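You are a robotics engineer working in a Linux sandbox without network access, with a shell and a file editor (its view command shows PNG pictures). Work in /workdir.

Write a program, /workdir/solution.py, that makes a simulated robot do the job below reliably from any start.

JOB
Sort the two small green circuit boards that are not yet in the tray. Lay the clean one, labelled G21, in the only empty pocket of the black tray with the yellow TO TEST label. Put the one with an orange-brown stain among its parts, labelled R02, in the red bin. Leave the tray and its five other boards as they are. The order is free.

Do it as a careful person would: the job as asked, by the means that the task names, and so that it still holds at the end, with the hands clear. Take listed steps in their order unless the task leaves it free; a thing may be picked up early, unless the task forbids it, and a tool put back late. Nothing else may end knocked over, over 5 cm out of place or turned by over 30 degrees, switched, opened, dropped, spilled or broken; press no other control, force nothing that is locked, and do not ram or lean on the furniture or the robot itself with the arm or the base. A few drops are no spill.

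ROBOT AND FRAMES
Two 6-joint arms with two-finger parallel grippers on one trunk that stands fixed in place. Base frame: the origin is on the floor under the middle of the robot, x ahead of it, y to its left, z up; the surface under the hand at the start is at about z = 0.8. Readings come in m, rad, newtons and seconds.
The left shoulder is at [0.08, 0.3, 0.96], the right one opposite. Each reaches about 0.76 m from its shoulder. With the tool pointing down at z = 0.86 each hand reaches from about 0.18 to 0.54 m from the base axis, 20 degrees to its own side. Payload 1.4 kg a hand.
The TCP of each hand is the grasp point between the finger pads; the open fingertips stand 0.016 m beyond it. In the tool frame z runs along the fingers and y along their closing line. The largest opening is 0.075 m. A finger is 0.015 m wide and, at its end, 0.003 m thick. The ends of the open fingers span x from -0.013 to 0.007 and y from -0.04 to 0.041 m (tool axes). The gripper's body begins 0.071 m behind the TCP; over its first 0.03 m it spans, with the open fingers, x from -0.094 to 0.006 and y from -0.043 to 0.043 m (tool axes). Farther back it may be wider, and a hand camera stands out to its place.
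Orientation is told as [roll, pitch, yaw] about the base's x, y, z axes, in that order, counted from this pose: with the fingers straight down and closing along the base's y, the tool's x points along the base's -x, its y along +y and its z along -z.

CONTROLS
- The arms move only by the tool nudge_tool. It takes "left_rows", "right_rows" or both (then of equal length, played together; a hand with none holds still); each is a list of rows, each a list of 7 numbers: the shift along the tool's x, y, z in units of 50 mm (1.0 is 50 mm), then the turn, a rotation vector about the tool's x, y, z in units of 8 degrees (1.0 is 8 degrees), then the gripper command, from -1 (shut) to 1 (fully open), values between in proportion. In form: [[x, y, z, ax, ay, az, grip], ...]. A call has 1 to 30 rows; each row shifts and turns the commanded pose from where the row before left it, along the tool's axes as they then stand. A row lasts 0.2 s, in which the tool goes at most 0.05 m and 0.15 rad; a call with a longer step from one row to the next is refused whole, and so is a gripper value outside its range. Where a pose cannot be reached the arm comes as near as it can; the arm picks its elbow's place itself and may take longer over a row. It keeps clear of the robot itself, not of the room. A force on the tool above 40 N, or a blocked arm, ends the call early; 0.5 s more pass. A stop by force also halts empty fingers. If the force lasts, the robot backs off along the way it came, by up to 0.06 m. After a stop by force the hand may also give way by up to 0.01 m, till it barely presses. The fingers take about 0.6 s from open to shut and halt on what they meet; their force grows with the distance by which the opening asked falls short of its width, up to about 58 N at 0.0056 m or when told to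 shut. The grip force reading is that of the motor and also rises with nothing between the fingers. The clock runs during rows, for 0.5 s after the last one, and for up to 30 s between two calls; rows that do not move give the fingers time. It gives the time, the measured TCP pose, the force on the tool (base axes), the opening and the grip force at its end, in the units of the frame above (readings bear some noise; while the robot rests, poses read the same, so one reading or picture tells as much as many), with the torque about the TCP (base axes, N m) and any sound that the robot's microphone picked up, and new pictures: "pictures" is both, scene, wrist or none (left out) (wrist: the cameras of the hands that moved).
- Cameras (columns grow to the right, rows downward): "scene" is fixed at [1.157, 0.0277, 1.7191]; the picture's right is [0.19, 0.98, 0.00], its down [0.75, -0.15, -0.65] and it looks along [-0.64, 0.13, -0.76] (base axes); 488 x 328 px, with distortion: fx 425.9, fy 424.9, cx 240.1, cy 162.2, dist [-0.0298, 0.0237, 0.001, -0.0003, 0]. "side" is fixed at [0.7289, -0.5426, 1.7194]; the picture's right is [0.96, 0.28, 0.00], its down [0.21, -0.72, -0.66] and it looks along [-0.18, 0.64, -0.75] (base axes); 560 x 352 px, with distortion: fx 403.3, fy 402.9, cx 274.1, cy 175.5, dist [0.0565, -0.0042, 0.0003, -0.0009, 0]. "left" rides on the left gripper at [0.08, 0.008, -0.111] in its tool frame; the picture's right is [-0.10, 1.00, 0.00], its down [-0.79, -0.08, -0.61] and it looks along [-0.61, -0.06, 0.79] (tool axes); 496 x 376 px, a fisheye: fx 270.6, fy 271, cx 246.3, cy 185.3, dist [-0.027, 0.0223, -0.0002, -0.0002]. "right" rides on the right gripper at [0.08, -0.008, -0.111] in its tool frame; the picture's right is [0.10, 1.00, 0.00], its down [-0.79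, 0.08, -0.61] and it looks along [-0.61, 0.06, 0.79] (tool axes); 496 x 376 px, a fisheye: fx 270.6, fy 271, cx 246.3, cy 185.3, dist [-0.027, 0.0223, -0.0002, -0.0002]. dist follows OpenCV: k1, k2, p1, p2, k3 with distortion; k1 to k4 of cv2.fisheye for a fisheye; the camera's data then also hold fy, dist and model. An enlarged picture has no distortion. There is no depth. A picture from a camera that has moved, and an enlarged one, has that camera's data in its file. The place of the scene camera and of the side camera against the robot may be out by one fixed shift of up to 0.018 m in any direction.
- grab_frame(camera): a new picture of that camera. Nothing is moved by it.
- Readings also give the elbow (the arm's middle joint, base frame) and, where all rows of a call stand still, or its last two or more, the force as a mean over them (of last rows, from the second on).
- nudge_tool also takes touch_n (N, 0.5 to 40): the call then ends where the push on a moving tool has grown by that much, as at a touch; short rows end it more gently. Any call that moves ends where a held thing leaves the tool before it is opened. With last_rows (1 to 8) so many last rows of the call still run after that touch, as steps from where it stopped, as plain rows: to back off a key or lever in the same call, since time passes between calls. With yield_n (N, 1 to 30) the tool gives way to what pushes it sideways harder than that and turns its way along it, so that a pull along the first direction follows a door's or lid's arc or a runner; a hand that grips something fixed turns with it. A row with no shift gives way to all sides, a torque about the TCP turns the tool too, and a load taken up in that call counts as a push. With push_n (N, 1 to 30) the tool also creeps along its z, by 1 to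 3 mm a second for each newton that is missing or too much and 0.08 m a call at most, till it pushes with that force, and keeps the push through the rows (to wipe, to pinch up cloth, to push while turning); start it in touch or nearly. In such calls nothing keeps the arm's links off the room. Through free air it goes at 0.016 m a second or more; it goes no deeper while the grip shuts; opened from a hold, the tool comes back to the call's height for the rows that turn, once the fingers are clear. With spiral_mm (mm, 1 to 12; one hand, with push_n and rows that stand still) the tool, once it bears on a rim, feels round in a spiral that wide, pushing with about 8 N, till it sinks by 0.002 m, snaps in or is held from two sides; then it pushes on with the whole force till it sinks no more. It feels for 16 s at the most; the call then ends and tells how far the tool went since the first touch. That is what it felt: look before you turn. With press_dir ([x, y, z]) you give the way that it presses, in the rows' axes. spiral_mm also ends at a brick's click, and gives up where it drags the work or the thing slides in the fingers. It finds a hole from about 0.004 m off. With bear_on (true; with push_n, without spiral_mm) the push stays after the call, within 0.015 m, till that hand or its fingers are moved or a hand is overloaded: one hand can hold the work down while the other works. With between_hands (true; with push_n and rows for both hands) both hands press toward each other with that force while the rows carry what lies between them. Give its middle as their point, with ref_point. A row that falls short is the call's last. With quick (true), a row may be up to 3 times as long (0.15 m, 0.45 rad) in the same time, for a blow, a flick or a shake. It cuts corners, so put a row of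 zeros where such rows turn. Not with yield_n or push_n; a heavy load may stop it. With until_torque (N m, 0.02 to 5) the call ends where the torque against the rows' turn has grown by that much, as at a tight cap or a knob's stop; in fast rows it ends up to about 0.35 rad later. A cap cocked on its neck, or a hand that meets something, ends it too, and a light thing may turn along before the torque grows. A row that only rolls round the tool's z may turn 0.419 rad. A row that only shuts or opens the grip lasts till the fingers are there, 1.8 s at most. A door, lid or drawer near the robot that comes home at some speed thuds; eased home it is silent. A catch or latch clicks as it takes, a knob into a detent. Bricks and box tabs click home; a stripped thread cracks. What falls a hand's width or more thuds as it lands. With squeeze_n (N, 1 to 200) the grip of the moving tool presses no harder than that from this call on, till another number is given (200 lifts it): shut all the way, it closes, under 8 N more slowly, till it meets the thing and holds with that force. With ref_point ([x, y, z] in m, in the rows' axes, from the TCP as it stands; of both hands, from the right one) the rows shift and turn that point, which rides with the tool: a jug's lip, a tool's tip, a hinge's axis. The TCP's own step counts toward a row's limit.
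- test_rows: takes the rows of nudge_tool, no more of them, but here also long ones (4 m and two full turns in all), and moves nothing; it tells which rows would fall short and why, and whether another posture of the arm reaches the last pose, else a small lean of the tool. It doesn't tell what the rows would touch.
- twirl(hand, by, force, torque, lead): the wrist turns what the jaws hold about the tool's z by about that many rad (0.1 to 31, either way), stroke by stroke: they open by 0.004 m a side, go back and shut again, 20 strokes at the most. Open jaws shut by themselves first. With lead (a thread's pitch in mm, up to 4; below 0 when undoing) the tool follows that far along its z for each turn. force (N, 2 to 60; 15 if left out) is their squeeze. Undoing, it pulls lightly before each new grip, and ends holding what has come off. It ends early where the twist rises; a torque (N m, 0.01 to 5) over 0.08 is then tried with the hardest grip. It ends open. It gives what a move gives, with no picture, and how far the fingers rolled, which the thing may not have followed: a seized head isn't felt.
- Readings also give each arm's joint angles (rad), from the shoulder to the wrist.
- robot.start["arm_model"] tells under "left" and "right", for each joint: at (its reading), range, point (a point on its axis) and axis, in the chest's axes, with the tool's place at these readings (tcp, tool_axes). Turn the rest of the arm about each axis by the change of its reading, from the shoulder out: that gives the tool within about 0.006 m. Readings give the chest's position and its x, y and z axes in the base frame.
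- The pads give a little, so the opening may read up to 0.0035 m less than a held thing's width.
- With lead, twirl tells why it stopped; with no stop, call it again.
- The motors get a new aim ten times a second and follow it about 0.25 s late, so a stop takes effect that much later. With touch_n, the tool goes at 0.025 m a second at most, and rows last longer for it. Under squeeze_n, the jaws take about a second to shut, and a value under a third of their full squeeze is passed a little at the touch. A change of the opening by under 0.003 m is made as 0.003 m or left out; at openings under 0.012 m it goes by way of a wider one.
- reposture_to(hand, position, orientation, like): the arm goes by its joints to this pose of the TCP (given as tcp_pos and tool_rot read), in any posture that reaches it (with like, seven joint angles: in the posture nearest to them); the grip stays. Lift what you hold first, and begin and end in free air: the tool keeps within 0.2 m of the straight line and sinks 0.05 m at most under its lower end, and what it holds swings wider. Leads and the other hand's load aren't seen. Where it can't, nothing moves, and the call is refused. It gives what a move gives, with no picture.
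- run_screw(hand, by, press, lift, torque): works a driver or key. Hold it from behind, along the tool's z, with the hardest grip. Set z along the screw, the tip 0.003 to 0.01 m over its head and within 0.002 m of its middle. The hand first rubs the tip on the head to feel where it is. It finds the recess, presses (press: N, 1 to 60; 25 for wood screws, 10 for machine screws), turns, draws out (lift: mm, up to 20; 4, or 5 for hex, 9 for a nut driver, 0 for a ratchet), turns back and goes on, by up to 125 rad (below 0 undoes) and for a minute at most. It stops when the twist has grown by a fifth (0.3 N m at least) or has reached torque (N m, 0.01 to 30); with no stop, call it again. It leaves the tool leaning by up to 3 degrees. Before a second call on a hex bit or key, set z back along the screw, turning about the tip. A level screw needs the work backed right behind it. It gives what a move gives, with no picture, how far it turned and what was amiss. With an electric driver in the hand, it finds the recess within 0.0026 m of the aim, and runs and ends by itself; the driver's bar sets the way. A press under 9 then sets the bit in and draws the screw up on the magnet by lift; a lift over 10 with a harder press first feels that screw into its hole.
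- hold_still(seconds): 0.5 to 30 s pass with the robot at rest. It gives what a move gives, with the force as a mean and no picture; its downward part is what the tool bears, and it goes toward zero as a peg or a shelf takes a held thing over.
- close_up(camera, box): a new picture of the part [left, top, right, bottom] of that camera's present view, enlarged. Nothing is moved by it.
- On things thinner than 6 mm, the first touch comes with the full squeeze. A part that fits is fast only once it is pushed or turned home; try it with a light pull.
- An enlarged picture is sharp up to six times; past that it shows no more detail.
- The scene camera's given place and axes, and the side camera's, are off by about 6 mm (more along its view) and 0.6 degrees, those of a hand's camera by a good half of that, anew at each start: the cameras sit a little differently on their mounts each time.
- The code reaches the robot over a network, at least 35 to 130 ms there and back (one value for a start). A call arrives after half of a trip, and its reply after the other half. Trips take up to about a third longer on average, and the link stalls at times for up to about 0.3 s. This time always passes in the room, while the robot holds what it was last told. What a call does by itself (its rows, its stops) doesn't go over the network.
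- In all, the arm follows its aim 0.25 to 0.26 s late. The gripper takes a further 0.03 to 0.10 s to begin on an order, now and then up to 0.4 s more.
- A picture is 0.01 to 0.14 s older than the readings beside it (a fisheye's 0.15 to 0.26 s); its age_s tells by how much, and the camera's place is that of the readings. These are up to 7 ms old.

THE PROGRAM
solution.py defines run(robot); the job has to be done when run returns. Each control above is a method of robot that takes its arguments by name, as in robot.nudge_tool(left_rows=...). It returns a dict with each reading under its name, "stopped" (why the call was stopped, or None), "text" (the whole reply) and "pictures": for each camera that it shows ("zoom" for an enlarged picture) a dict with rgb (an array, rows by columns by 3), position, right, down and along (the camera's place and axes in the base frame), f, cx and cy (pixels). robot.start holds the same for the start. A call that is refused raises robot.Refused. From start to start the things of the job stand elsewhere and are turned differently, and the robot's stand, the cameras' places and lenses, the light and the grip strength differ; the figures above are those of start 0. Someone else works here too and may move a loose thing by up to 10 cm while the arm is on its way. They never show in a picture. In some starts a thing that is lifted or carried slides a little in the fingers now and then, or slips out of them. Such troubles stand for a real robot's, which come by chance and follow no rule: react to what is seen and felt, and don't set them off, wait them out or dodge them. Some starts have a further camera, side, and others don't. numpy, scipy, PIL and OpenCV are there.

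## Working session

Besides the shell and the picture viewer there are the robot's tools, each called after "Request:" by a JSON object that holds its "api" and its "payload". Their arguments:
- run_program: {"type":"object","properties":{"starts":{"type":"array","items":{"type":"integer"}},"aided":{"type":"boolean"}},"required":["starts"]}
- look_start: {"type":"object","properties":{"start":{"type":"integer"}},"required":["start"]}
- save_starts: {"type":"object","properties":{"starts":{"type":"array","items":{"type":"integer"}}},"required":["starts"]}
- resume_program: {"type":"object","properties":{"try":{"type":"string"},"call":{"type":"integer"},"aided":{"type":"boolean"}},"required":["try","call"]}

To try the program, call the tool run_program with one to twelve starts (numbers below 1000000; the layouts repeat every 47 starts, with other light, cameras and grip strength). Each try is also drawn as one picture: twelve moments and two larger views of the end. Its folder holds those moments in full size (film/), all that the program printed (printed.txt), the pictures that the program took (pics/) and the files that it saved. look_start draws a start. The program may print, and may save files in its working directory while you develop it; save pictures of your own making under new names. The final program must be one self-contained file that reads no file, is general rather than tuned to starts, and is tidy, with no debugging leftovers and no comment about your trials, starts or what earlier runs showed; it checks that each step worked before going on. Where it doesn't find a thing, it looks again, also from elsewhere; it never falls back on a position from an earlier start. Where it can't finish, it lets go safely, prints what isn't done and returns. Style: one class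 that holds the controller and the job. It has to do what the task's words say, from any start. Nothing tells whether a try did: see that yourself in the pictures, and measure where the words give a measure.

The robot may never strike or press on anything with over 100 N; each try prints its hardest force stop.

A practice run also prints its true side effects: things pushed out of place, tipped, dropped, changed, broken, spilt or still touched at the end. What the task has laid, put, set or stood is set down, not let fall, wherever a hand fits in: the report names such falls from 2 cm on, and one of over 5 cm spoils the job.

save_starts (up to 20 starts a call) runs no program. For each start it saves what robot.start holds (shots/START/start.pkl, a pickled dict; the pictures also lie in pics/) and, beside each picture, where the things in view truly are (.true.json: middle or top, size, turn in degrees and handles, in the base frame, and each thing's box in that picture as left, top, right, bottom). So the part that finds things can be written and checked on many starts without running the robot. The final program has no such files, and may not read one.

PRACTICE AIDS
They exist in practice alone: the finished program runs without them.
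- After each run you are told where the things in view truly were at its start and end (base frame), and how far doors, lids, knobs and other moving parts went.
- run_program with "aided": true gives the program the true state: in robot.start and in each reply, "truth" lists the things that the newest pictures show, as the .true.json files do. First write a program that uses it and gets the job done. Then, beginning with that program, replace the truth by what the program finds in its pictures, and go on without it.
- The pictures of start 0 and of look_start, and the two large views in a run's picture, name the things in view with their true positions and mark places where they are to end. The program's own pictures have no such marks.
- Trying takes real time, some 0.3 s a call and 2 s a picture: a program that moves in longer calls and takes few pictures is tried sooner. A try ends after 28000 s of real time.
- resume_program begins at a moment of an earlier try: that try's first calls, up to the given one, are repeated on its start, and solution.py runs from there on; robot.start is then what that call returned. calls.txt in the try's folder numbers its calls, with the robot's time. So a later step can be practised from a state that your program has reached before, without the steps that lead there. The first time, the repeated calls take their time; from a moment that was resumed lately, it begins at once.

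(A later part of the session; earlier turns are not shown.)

Request:
{"api": "run_program", "payload": {"starts": [4,5,6,7,8,10,11], "aided": true}}

```text
start 4: the program ran to its end; ended at 254 s after 190 calls; force stops 0; side effects: none; picture: runs/015_start4/film.png
truly, at the start (base frame, m): circuit board middle [0.563, 0.051, 0.808], turned 17.0 degrees; feed tray free pocket top [0.496, -0.19, 0.832], turned 180.0 degrees; circuit board middle [0.384, 0.184, 0.805], turned 114.0 degrees; reject bin middle [0.571, 0.258, 0.862], turned 27.0 degrees; circuit board middle [0.497, -0.294, 0.837], turned 180.0 degrees; circuit board middle [0.57, -0.293, 0.837], turned -180.0 degrees; small board tray middle [0.57, -0.242, 0.832], turned 180.0 degrees; circuit board middle [0.57, -0.19, 0.837], turned 180.0 degrees; circuit board middle [0.643, -0.293, 0.837], turned -180.0 degrees; circuit board middle [0.644, -0.191, 0.837], turned 180.0 degrees; rework mat middle [0.48, 0.008, 0.801], turned 180.0 degrees; nest brush middle [0.72, 0.48, 0.824], turned -168.0 degrees; near tester start button middle [0.602, -0.632, 0.931], slid to -0.0 (shut 0.0, open 0.004); near tester power switch middle [0.666, -0.623, 0.936], turned to 90.0 degrees (shut 0.0, open 90.0); near tester reset button middle [0.602, -0.678, 0.931], slid to -0.0 (shut 0.0, open 0.004)
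truly, at the end (base frame, m): circuit board middle [0.496, -0.19, 0.837], turned 179.0 degrees; feed tray free pocket top [0.496, -0.191, 0.832], turned -180.0 degrees; circuit board middle [0.613, 0.31, 0.809], turned 115.0 degrees; reject bin middle [0.629, 0.299, 0.863], turned 26.0 degrees; circuit board middle [0.497, -0.294, 0.837], turned 180.0 degrees; near tester start button middle [0.602, -0.632, 0.931], slid to -0.0 (shut 0.0, open 0.004); circuit board middle [0.57, -0.294, 0.837], turned -180.0 degrees; near tester reset button middle [0.602, -0.678, 0.931], slid to -0.0 (shut 0.0, open 0.004); small board tray middle [0.57, -0.243, 0.832], turned -180.0 degrees; near tester power switch middle [0.666, -0.623, 0.936], turned to 90.0 degrees (shut 0.0, open 90.0)
truly, parts that move: near tester start button slides from 0 (shut) to 4 (open) mm: -0 at the start, -0 to -0 on the way, -0 at the end; near tester power switch turns from 0 (shut) to 90 (open) degrees: 90 at the start, 90 to 90 on the way, 90 at the end; near tester reset button slides from 0 (shut) to 4 (open) mm: -0 at the start, -0 to -0 on the way, -0 at the end; near tester probe nest slides from 0 (shut) to 4 (open) mm: -0 at the start, -0 to -0 on the way, -0 at the end; tray clamp air switch turns from 0 (shut) to 90 (open) degrees: 0 at the start, 0 to 0 on the way, 0 at the end
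78 Trouble: the board slipped out of the fingers.
calls 191 pictures 105 real 368 s cpu 60

start 5: the program ran to its end; ended at 158 s after 138 calls; force stops 0; side effects: none; picture: runs/015_start5/film.png
truly, at the start (base frame, m): circuit board middle [0.58, 0.001, 0.808], turned 177.0 degrees; feed tray free pocket top [0.576, -0.198, 0.832], turned 180.0 degrees; circuit board middle [0.378, 0.228, 0.805], turned 20.0 degrees; reject bin middle [0.807, 0.11, 0.862], turned 6.0 degrees; circuit board middle [0.577, -0.302, 0.837], turned 180.0 degrees; circuit board middle [0.65, -0.301, 0.837], turned -180.0 degrees; small board tray middle [0.65, -0.25, 0.832], turned 180.0 degrees; circuit board middle [0.65, -0.198, 0.837], turned 180.0 degrees; circuit board middle [0.723, -0.301, 0.837], turned -180.0 degrees; circuit board middle [0.724, -0.199, 0.837], turned 180.0 degrees; nest brush middle [0.72, 0.43, 0.824], turned -168.0 degrees; rework mat middle [0.56, 0.0, 0.801], turned -180.0 degrees; near tester start button middle [0.602, -0.682, 0.931], slid to -0.0 (shut 0.0, open 0.004)
truly, at the end (base frame, m): circuit board middle [0.576, -0.196, 0.837], turned 179.0 degrees; feed tray free pocket top [0.576, -0.198, 0.832], turned -180.0 degrees; circuit board middle [0.832, 0.089, 0.809], turned -157.0 degrees; reject bin middle [0.807, 0.11, 0.863], turned 6.0 degrees; circuit board middle [0.577, -0.302, 0.837], turned 180.0 degrees; near tester start button middle [0.602, -0.682, 0.931], slid to -0.0 (shut 0.0, open 0.004)
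truly, parts that move: near tester start button slides from 0 (shut) to 4 (open) mm: -0 at the start, -0 to -0 on the way, -0 at the end; near tester reset button slides from 0 (shut) to 4 (open) mm: -0 at the start, -0 to -0 on the way, -0 at the end; near tester power switch turns from 0 (shut) to 90 (open) degrees: 90 at the start, 90 to 90 on the way, 90 at the end; main switch turns from 0 (shut) to 90 (open) degrees: 90 at the start, 90 to 90 on the way, 90 at the end; near tester probe nest slides from 0 (shut) to 4 (open) mm: -0 at the start, -0 to -0 on the way, -0 at the end; tray clamp air switch turns from 0 (shut) to 90 (open) degrees: 0 at the start, 0 to 0 on the way, 0 at the end; spray bottle trigger turns from 0 (shut) to 20 (open) degrees: -0 at the start, -0 to -0 on the way, -0 at the end
calls 139 pictures 85 real 234 s cpu 30

start 6: the program ran to its end; ended at 206 s after 163 calls; force stops 0; side effects: none; picture: runs/015_start6/film.png
truly, at the start (base frame, m): circuit board middle [0.416, 0.056, 0.808], turned 76.0 degrees; feed tray free pocket top [0.496, -0.145, 0.832], turned 180.0 degrees; circuit board middle [0.379, 0.201, 0.805], turned 62.0 degrees; reject bin middle [0.569, 0.285, 0.862], turned -91.0 degrees; circuit board middle [0.497, -0.249, 0.837], turned 180.0 degrees; circuit board middle [0.57, -0.248, 0.837], turned -180.0 degrees; small board tray middle [0.57, -0.197, 0.832], turned 180.0 degrees; circuit board middle [0.57, -0.145, 0.837], turned 180.0 degrees; circuit board middle [0.643, -0.248, 0.837], turned -180.0 degrees; circuit board middle [0.644, -0.146, 0.837], turned 180.0 degrees; rework mat middle [0.48, 0.053, 0.801], turned -180.0 degrees; near tester start button middle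 [0.602, -0.682, 0.931], slid to -0.0 (shut 0.0, open 0.004); nest brush middle [0.72, 0.43, 0.824], turned -168.0 degrees
truly, at the end (base frame, m): circuit board middle [0.496, -0.145, 0.837], turned 179.0 degrees; feed tray free pocket top [0.496, -0.146, 0.832], turned -180.0 degrees; circuit board middle [0.49, 0.359, 0.809], turned -177.0 degrees; reject bin middle [0.516, 0.362, 0.863], turned -90.0 degrees; circuit board middle [0.497, -0.249, 0.837], turned 180.0 degrees; near tester start button middle [0.602, -0.682, 0.931], slid to -0.0 (shut 0.0, open 0.004); circuit board middle [0.57, -0.249, 0.837], turned -180.0 degrees; near tester reset button middle [0.602, -0.728, 0.931], slid to -0.0 (shut 0.0, open 0.004)
truly, parts that move: near tester start button slides from 0 (shut) to 4 (open) mm: -0 at the start, -0 to -0 on the way, -0 at the end; near tester reset button slides from 0 (shut) to 4 (open) mm: -0 at the start, -0 to -0 on the way, -0 at the end
calls 164 pictures 90 real 310 s cpu 46

start 7: the program ran to its end; ended at 139 s after 116 calls; force stops 0; side effects: none; picture: runs/015_start7/film.png
truly, at the start (base frame, m): circuit board middle [0.452, -0.135, 0.808], turned -136.0 degrees; feed tray free pocket top [0.496, -0.32, 0.832], turned 180.0 degrees; circuit board middle [0.366, 0.123, 0.805], turned 69.0 degrees; reject bin middle [0.609, 0.163, 0.862], turned 46.0 degrees; circuit board middle [0.497, -0.424, 0.837], turned 180.0 degrees; circuit board middle [0.57, -0.32, 0.837], turned 180.0 degrees; small board tray middle [0.57, -0.372, 0.832], turned 180.0 degrees; rework mat middle [0.48, -0.122, 0.801], turned -180.0 degrees; circuit board middle [0.57, -0.423, 0.837], turned -180.0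 degrees; circuit board middle [0.644, -0.321, 0.837], turned 180.0 degrees; circuit board middle [0.643, -0.423, 0.837], turned -180.0 degrees; nest brush middle [0.72, 0.38, 0.824], turned -168.0 degrees
truly, at the end (base frame, m): circuit board middle [0.497, -0.32, 0.837], turned -180.0 degrees; feed tray free pocket top [0.496, -0.321, 0.832], turned -180.0 degrees; circuit board middle [0.595, 0.178, 0.809], turned 131.0 degrees; reject bin middle [0.609, 0.163, 0.863], turned 46.0 degrees; circuit board middle [0.497, -0.424, 0.837], turned -180.0 degrees; circuit board middle [0.57, -0.424, 0.837], turned -180.0 degrees; small board tray middle [0.57, -0.373, 0.832], turned -180.0 degrees; circuit board middle [0.57, -0.32, 0.837], turned 180.0 degrees; circuit board middle [0.644, -0.424, 0.837], turned -179.0 degrees; near tester start button middle [0.602, -0.732, 0.931], slid to -0.0 (shut 0.0, open 0.004)
truly, parts that move: near tester start button slides from 0 (shut) to 4 (open) mm: -0 at the start, -0 to -0 on the way, -0 at the end; near tester power switch turns from 0 (shut) to 90 (open) degrees: 90 at the start, 90 to 90 on the way, 90 at the end; near tester probe nest slides from 0 (shut) to 4 (open) mm: -0 at the start, -0 to -0 on the way, -0 at the end; tray clamp air switch turns from 0 (shut) to 90 (open) degrees: 0 at the start, 0 to 0 on the way, 0 at the end; near tester reset button slides from 0 (shut) to 4 (open) mm: -0 at the start, -0 to -0 on the way, -0 at the end
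calls 117 pictures 67 real 199 s cpu 29

start 8: the program ran to its end; ended at 225 s after 157 calls; force stops 0; side effects: none; picture: runs/015_start8/film.png
truly, at the start (base frame, m): circuit board middle [0.518, 0.021, 0.808], turned 21.0 degrees; feed tray free pocket top [0.496, -0.166, 0.832], turned 180.0 degrees; circuit board middle [0.407, 0.302, 0.805], turned -4.0 degrees; reject bin middle [0.563, 0.335, 0.862], turned -10.0 degrees; circuit board middle [0.497, -0.27, 0.837], turned 180.0 degrees; circuit board middle [0.57, -0.269, 0.837], turned -180.0 degrees; small board tray middle [0.57, -0.218, 0.832], turned 180.0 degrees; circuit board middle [0.57, -0.166, 0.837], turned 180.0 degrees; circuit board middle [0.643, -0.269, 0.837], turned -180.0 degrees; circuit board middle [0.644, -0.167, 0.837], turned 180.0 degrees; rework mat middle [0.48, 0.032, 0.801], turned -180.0 degrees; nest brush middle [0.72, 0.43, 0.824], turned -168.0 degrees; near tester start button middle [0.602, -0.682, 0.931], slid to -0.0 (shut 0.0, open 0.004)
truly, at the end (base frame, m): circuit board middle [0.496, -0.165, 0.837], turned 180.0 degrees; feed tray free pocket top [0.496, -0.166, 0.832], turned -180.0 degrees; circuit board middle [0.556, 0.341, 0.809], turned -8.0 degrees; reject bin middle [0.563, 0.335, 0.863], turned -10.0 degrees; circuit board middle [0.497, -0.27, 0.837], turned 180.0 degrees; circuit board middle [0.57, -0.269, 0.837], turned -180.0 degrees; near tester start button middle [0.602, -0.682, 0.931], slid to -0.0 (shut 0.0, open 0.004); small board tray middle [0.57, -0.218, 0.832], turned -180.0 degrees
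truly, parts that move: near tester start button slides from 0 (shut) to 4 (open) mm: -0 at the start, -0 to -0 on the way, -0 at the end; tray clamp air switch turns from 0 (shut) to 90 (open) degrees: 0 at the start, 0 to 0 on the way, 0 at the end; near tester reset button slides from 0 (shut) to 4 (open) mm: -0 at the start, -0 to -0 on the way, -0 at the end
63 Trouble: the board is not where it was.
calls 158 pictures 86 real 308 s cpu 50

start 10: the program ran to its end; ended at 148 s after 115 calls; force stops 0; side effects: none; picture: runs/015_start10/film.png
truly, at the start (base frame, m): circuit board middle [0.345, -0.035, 0.808], turned -65.0 degrees; feed tray free pocket top [0.439, -0.298, 0.832], turned 180.0 degrees; circuit board middle [0.295, 0.167, 0.805], turned 104.0 degrees; reject bin middle [0.704, 0.069, 0.862], turned -125.0 degrees; circuit board middle [0.44, -0.402, 0.837], turned 180.0 degrees; circuit board middle [0.513, -0.298, 0.837], turned 180.0 degrees; small board tray middle [0.513, -0.35, 0.832], turned 180.0 degrees; circuit board middle [0.513, -0.401, 0.837], turned -180.0 degrees; circuit board middle [0.587, -0.299, 0.837], turned 180.0 degrees; rework mat middle [0.423, -0.1, 0.801], turned -180.0 degrees; circuit board middle [0.586, -0.401, 0.837], turned -180.0 degrees; nest brush middle [0.62, 0.33, 0.824], turned -168.0 degrees; sponge middle [0.78, 0.33, 0.816]
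truly, at the end (base frame, m): circuit board middle [0.44, -0.298, 0.837], turned 180.0 degrees; feed tray free pocket top [0.439, -0.299, 0.832], turned -180.0 degrees; circuit board middle [0.719, 0.06, 0.809], turned 150.0 degrees; reject bin middle [0.704, 0.069, 0.863], turned -125.0 degrees; circuit board middle [0.44, -0.403, 0.837], turned -180.0 degrees; circuit board middle [0.513, -0.402, 0.837], turned -180.0 degrees; small board tray middle [0.513, -0.351, 0.832], turned -180.0 degrees; circuit board middle [0.513, -0.299, 0.837], turned 180.0 degrees; circuit board middle [0.586, -0.402, 0.837], turned -179.0 degrees; near tester start button middle [0.502, -0.782, 0.931], slid to -0.0 (shut 0.0, open 0.004); circuit board middle [0.587, -0.299, 0.837], turned 180.0 degrees; nest brush middle [0.62, 0.33, 0.824], turned -168.0 degrees; near tester power switch middle [0.566, -0.773, 0.936], turned to 90.0 degrees (shut 0.0, open 90.0); near tester reset button middle [0.502, -0.828, 0.931], slid to -0.0 (shut 0.0, open 0.004)
truly, parts that move: near tester start button slides from 0 (shut) to 4 (open) mm: -0 at the start, -0 to -0 on the way, -0 at the end; near tester power switch turns from 0 (shut) to 90 (open) degrees: 90 at the start, 90 to 90 on the way, 90 at the end; near tester reset button slides from 0 (shut) to 4 (open) mm: -0 at the start, -0 to -0 on the way, -0 at the end; main switch turns from 0 (shut) to 90 (open) degrees: 90 at the start, 90 to 90 on the way, 90 at the end; tray clamp air switch turns from 0 (shut) to 90 (open) degrees: 0 at the start, 0 to 0 on the way, 0 at the end; spray bottle trigger turns from 0 (shut) to 20 (open) degrees: -0 at the start, -0 to -0 on the way, -0 at the end
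calls 116 pictures 67 real 214 s cpu 32

start 11: the program ran to its end; ended at 196 s after 139 calls; force stops 0; side effects: none; picture: runs/015_start11/film.png
truly, at the start (base frame, m): circuit board middle [0.53, 0.044, 0.808], turned 2.0 degrees; feed tray free pocket top [0.565, -0.198, 0.832], turned 180.0 degrees; circuit board middle [0.358, 0.104, 0.805], turned 137.0 degrees; reject bin middle [0.779, 0.216, 0.862], turned 6.0 degrees; circuit board middle [0.566, -0.302, 0.837], turned 180.0 degrees; circuit board middle [0.639, -0.301, 0.837], turned -180.0 degrees; small board tray middle [0.639, -0.25, 0.832], turned 180.0 degrees; nest brush middle [0.62, 0.43, 0.824], turned -168.0 degrees; circuit board middle [0.639, -0.198, 0.837], turned 180.0 degrees; circuit board middle [0.712, -0.301, 0.837], turned -180.0 degrees; circuit board middle [0.713, -0.199, 0.837], turned 180.0 degrees; rework mat middle [0.549, 0.0, 0.801], turned -180.0 degrees; near tester start button middle [0.502, -0.682, 0.931], slid to -0.0 (shut 0.0, open 0.004); sponge middle [0.78, 0.43, 0.816]; near tester power switch middle [0.566, -0.673, 0.936], turned to 90.0 degrees (shut 0.0, open 90.0); near tester reset button middle [0.502, -0.728, 0.931], slid to -0.0 (shut 0.0, open 0.004)
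truly, at the end (base frame, m): circuit board middle [0.566, -0.196, 0.837], turned 180.0 degrees; feed tray free pocket top [0.565, -0.198, 0.832], turned -180.0 degrees; circuit board middle [0.769, 0.185, 0.809], turned -52.0 degrees; reject bin middle [0.779, 0.216, 0.863], turned 6.0 degrees; near tester start button middle [0.502, -0.682, 0.931], slid to -0.0 (shut 0.0, open 0.004); near tester reset button middle [0.502, -0.728, 0.931], slid to -0.0 (shut 0.0, open 0.004); near tester power switch middle [0.566, -0.673, 0.936], turned to 90.0 degrees (shut 0.0, open 90.0); circuit board middle [0.566, -0.302, 0.837], turned 180.0 degrees; nest brush middle [0.62, 0.43, 0.824], turned -168.0 degrees
truly, parts that move: near tester start button slides from 0 (shut) to 4 (open) mm: -0 at the start, -0 to -0 on the way, -0 at the end; near tester power switch turns from 0 (shut) to 90 (open) degrees: 90 at the start, 90 to 90 on the way, 90 at the end; near tester reset button slides from 0 (shut) to 4 (open) mm: -0 at the start, -0 to -0 on the way, -0 at the end; main switch turns from 0 (shut) to 90 (open) degrees: 90 at the start, 90 to 90 on the way, 90 at the end; near tester probe nest slides from 0 (shut) to 4 (open) mm: -0 at the start, -0 to -0 on the way, -0 at the end; tray clamp air switch turns from 0 (shut) to 90 (open) degrees: 0 at the start, 0 to 0 on the way, 0 at the end; spray bottle trigger turns from 0 (shut) to 20 (open) degrees: -0 at the start, -0 to -0 on the way, -0 at the end
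calls 140 pictures 75 real 274 s cpu 45
```

```bash
cd /workdir; wc -l dev/sol.py; cat dev/tail.py; cat dev/build.py
```

```text
1416 dev/sol.py
import pickle as _pickle, time as _time, traceback as _tb
_LOG=[]; _NOTES=open('notes.txt','w'); _TRUTH={}; _T0=_time.time()
def _fmt(v):
    if isinstance(v,np.ndarray) and v.shape==(4,4): return '<%.4f %.4f %.4f y%.1f t%.1f>'%(*v[:3,3],np.degrees(heading(v)),np.degrees(tilt(v)))
    if isinstance(v,np.ndarray) and v.shape==(6,): return '(%.1f %.1f %.1f|%.1f %.1f %.1f)'%(*v[:3]*1e3,*np.degrees(v[3:]))
    if isinstance(v,np.ndarray): return '['+' '.join('%.3g'%x for x in v.ravel())+']'
    if isinstance(v,(float,np.floating)): return '%.3g'%v
    if isinstance(v,dict): return '{'+' '.join(f'{k}:{_fmt(x)}' for k,x in v.items())+'}'
    if isinstance(v,(list,tuple)): return '['+' '.join(map(_fmt,v))+']'
    return str(v)
def note(tag,**k):
    if 'q' in k: k['q']=list(np.round(k['q'],2))
    _NOTES.write(f'{len(_LOG):3d} {tag} '+' '.join(f'{a}={_fmt(b)}' for a,b in k.items() if b is not None)+'\n'); _NOTES.flush()
def describe(g): return ('speaker' if g.width<.03 else 'edge%.0f:'%(placed(g.pose,[[0,0,.016]])[0,1]*100))+'%+d lean %d'%(round(np.degrees(heading(g.pose@about('y',g.lean)@about('x',np.pi)))),round(np.degrees(g.lean)))
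def _things(name): return [pose(t.get('centre',t.get('top')),(0,0,np.radians(t.get('yaw',0)))) for t in _TRUTH.get('now',[]) if t['name']==name]
def against(name,T):
    L=_things(name)
    return step_between(min(L,key=lambda a:norm(a[:2,3]-T[:2,3])),T) if L else None
def true_board(T,rel=None):
    L=[t for t in _TRUTH.get('now',[]) if t['name']=='circuit board']
    if not L: return None
    t=min(L,key=lambda t:norm(np.array(t['centre'])-T[:3,3])); c=np.array(t['centre'])
    if rel and _things(rel): c=(inv(_things(rel)[0])@np.r_[c,1])[:3]
    return '%s y%s t%s'%((c*1e3).round(1),t['yaw'],t['tilt'])
class _Proxy:
    def __init__(s,r): s._r=r; s.start=r.start; s.Refused=r.Refused; _LOG.append(('start',{},r.start)); _TRUTH['now']=r.start.get('truth') or []
    def __getattr__(s,n):
        def f(**k):
            o=getattr(s._r,n)(**k); _LOG.append((n,k,o))
            if o.get('truth'): _TRUTH['now']=o['truth']
            if 'heard' in o.get('text',''): note('HEARD',text=[l for l in o['text'].split('\n') if 'heard' in l])
            return o
        return f
_print=print
def print(*a):
    note('PRINT',text=' '.join(map(str,a))); _print(len(_LOG),*a)
def run(robot):
    try: BoardSorter(_Proxy(robot)).run()
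    except Exception: note('CRASH',text=_tb.format_exc()); raise
    finally:
        _pickle.dump(_LOG,open('log.pkl','wb')); _print('calls',len(_LOG),'pictures',sum(bool(o.get('pictures')) for _,_,o in _LOG),'real %.0f s'%(_time.time()-_T0),'cpu %.0f'%_time.process_time())
import sys,re
src=open('/workdir/dev/sol.py').read()
if len(sys.argv)>1 and sys.argv[1]=='final':
    src=''.join(l for l in src.splitlines(True) if not l.rstrip().endswith('#DBG'))
else:
    src+='\n\n'+open('/workdir/dev/tail.py').read()
open('/workdir/solution.py','w').write(src); compile(src,'solution.py','exec'); print(len(src.splitlines()),'lines')
import os,ast,builtins
os.chdir('/tmp'); G={}; exec(compile(src,'solution.py','exec'),G)
tree=ast.parse(src); bound=set(G)|set(dir(builtins))
for f in [n for n in tree.body if isinstance(n,ast.FunctionDef)]+[m for n in tree.body if isinstance(n,ast.ClassDef) for m in n.body if isinstance(m,ast.FunctionDef)]:
    loc={n.id for n in ast.walk(f) if isinstance(n,ast.Name) and isinstance(n.ctx,ast.Store)}|{n.arg for n in ast.walk(f) if isinstance(n,ast.arg)}|{n.name for n in ast.walk(f) if isinstance(n,(ast.FunctionDef,ast.ExceptHandler))}
    for n in ast.walk(f):
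        if isinstance(n,ast.Name) and n.id not in loc|bound: print('UNDEFINED',n.id,'in',f.name)
attrs={n.attr for n in ast.walk(tree) if isinstance(n,ast.Attribute) and isinstance(n.ctx,ast.Store)}|set(dir(G['BoardSorter']))
for n in ast.walk(tree):
    if isinstance(n,ast.Attribute) and isinstance(n.value,ast.Name) and n.value.id=='self' and n.attr not in attrs: print('NO ATTR',n.attr)
used={n.id for n in ast.walk(tree) if isinstance(n,ast.Name) and isinstance(n.ctx,ast.Load)}|{n.attr for n in ast.walk(tree) if isinstance(n,ast.Attribute) and isinstance(n.ctx,ast.Load)}
print('unused:',[k for k in list(G)+[k for k in attrs] if k not in used and not k.startswith('_') and k!='run'])
```

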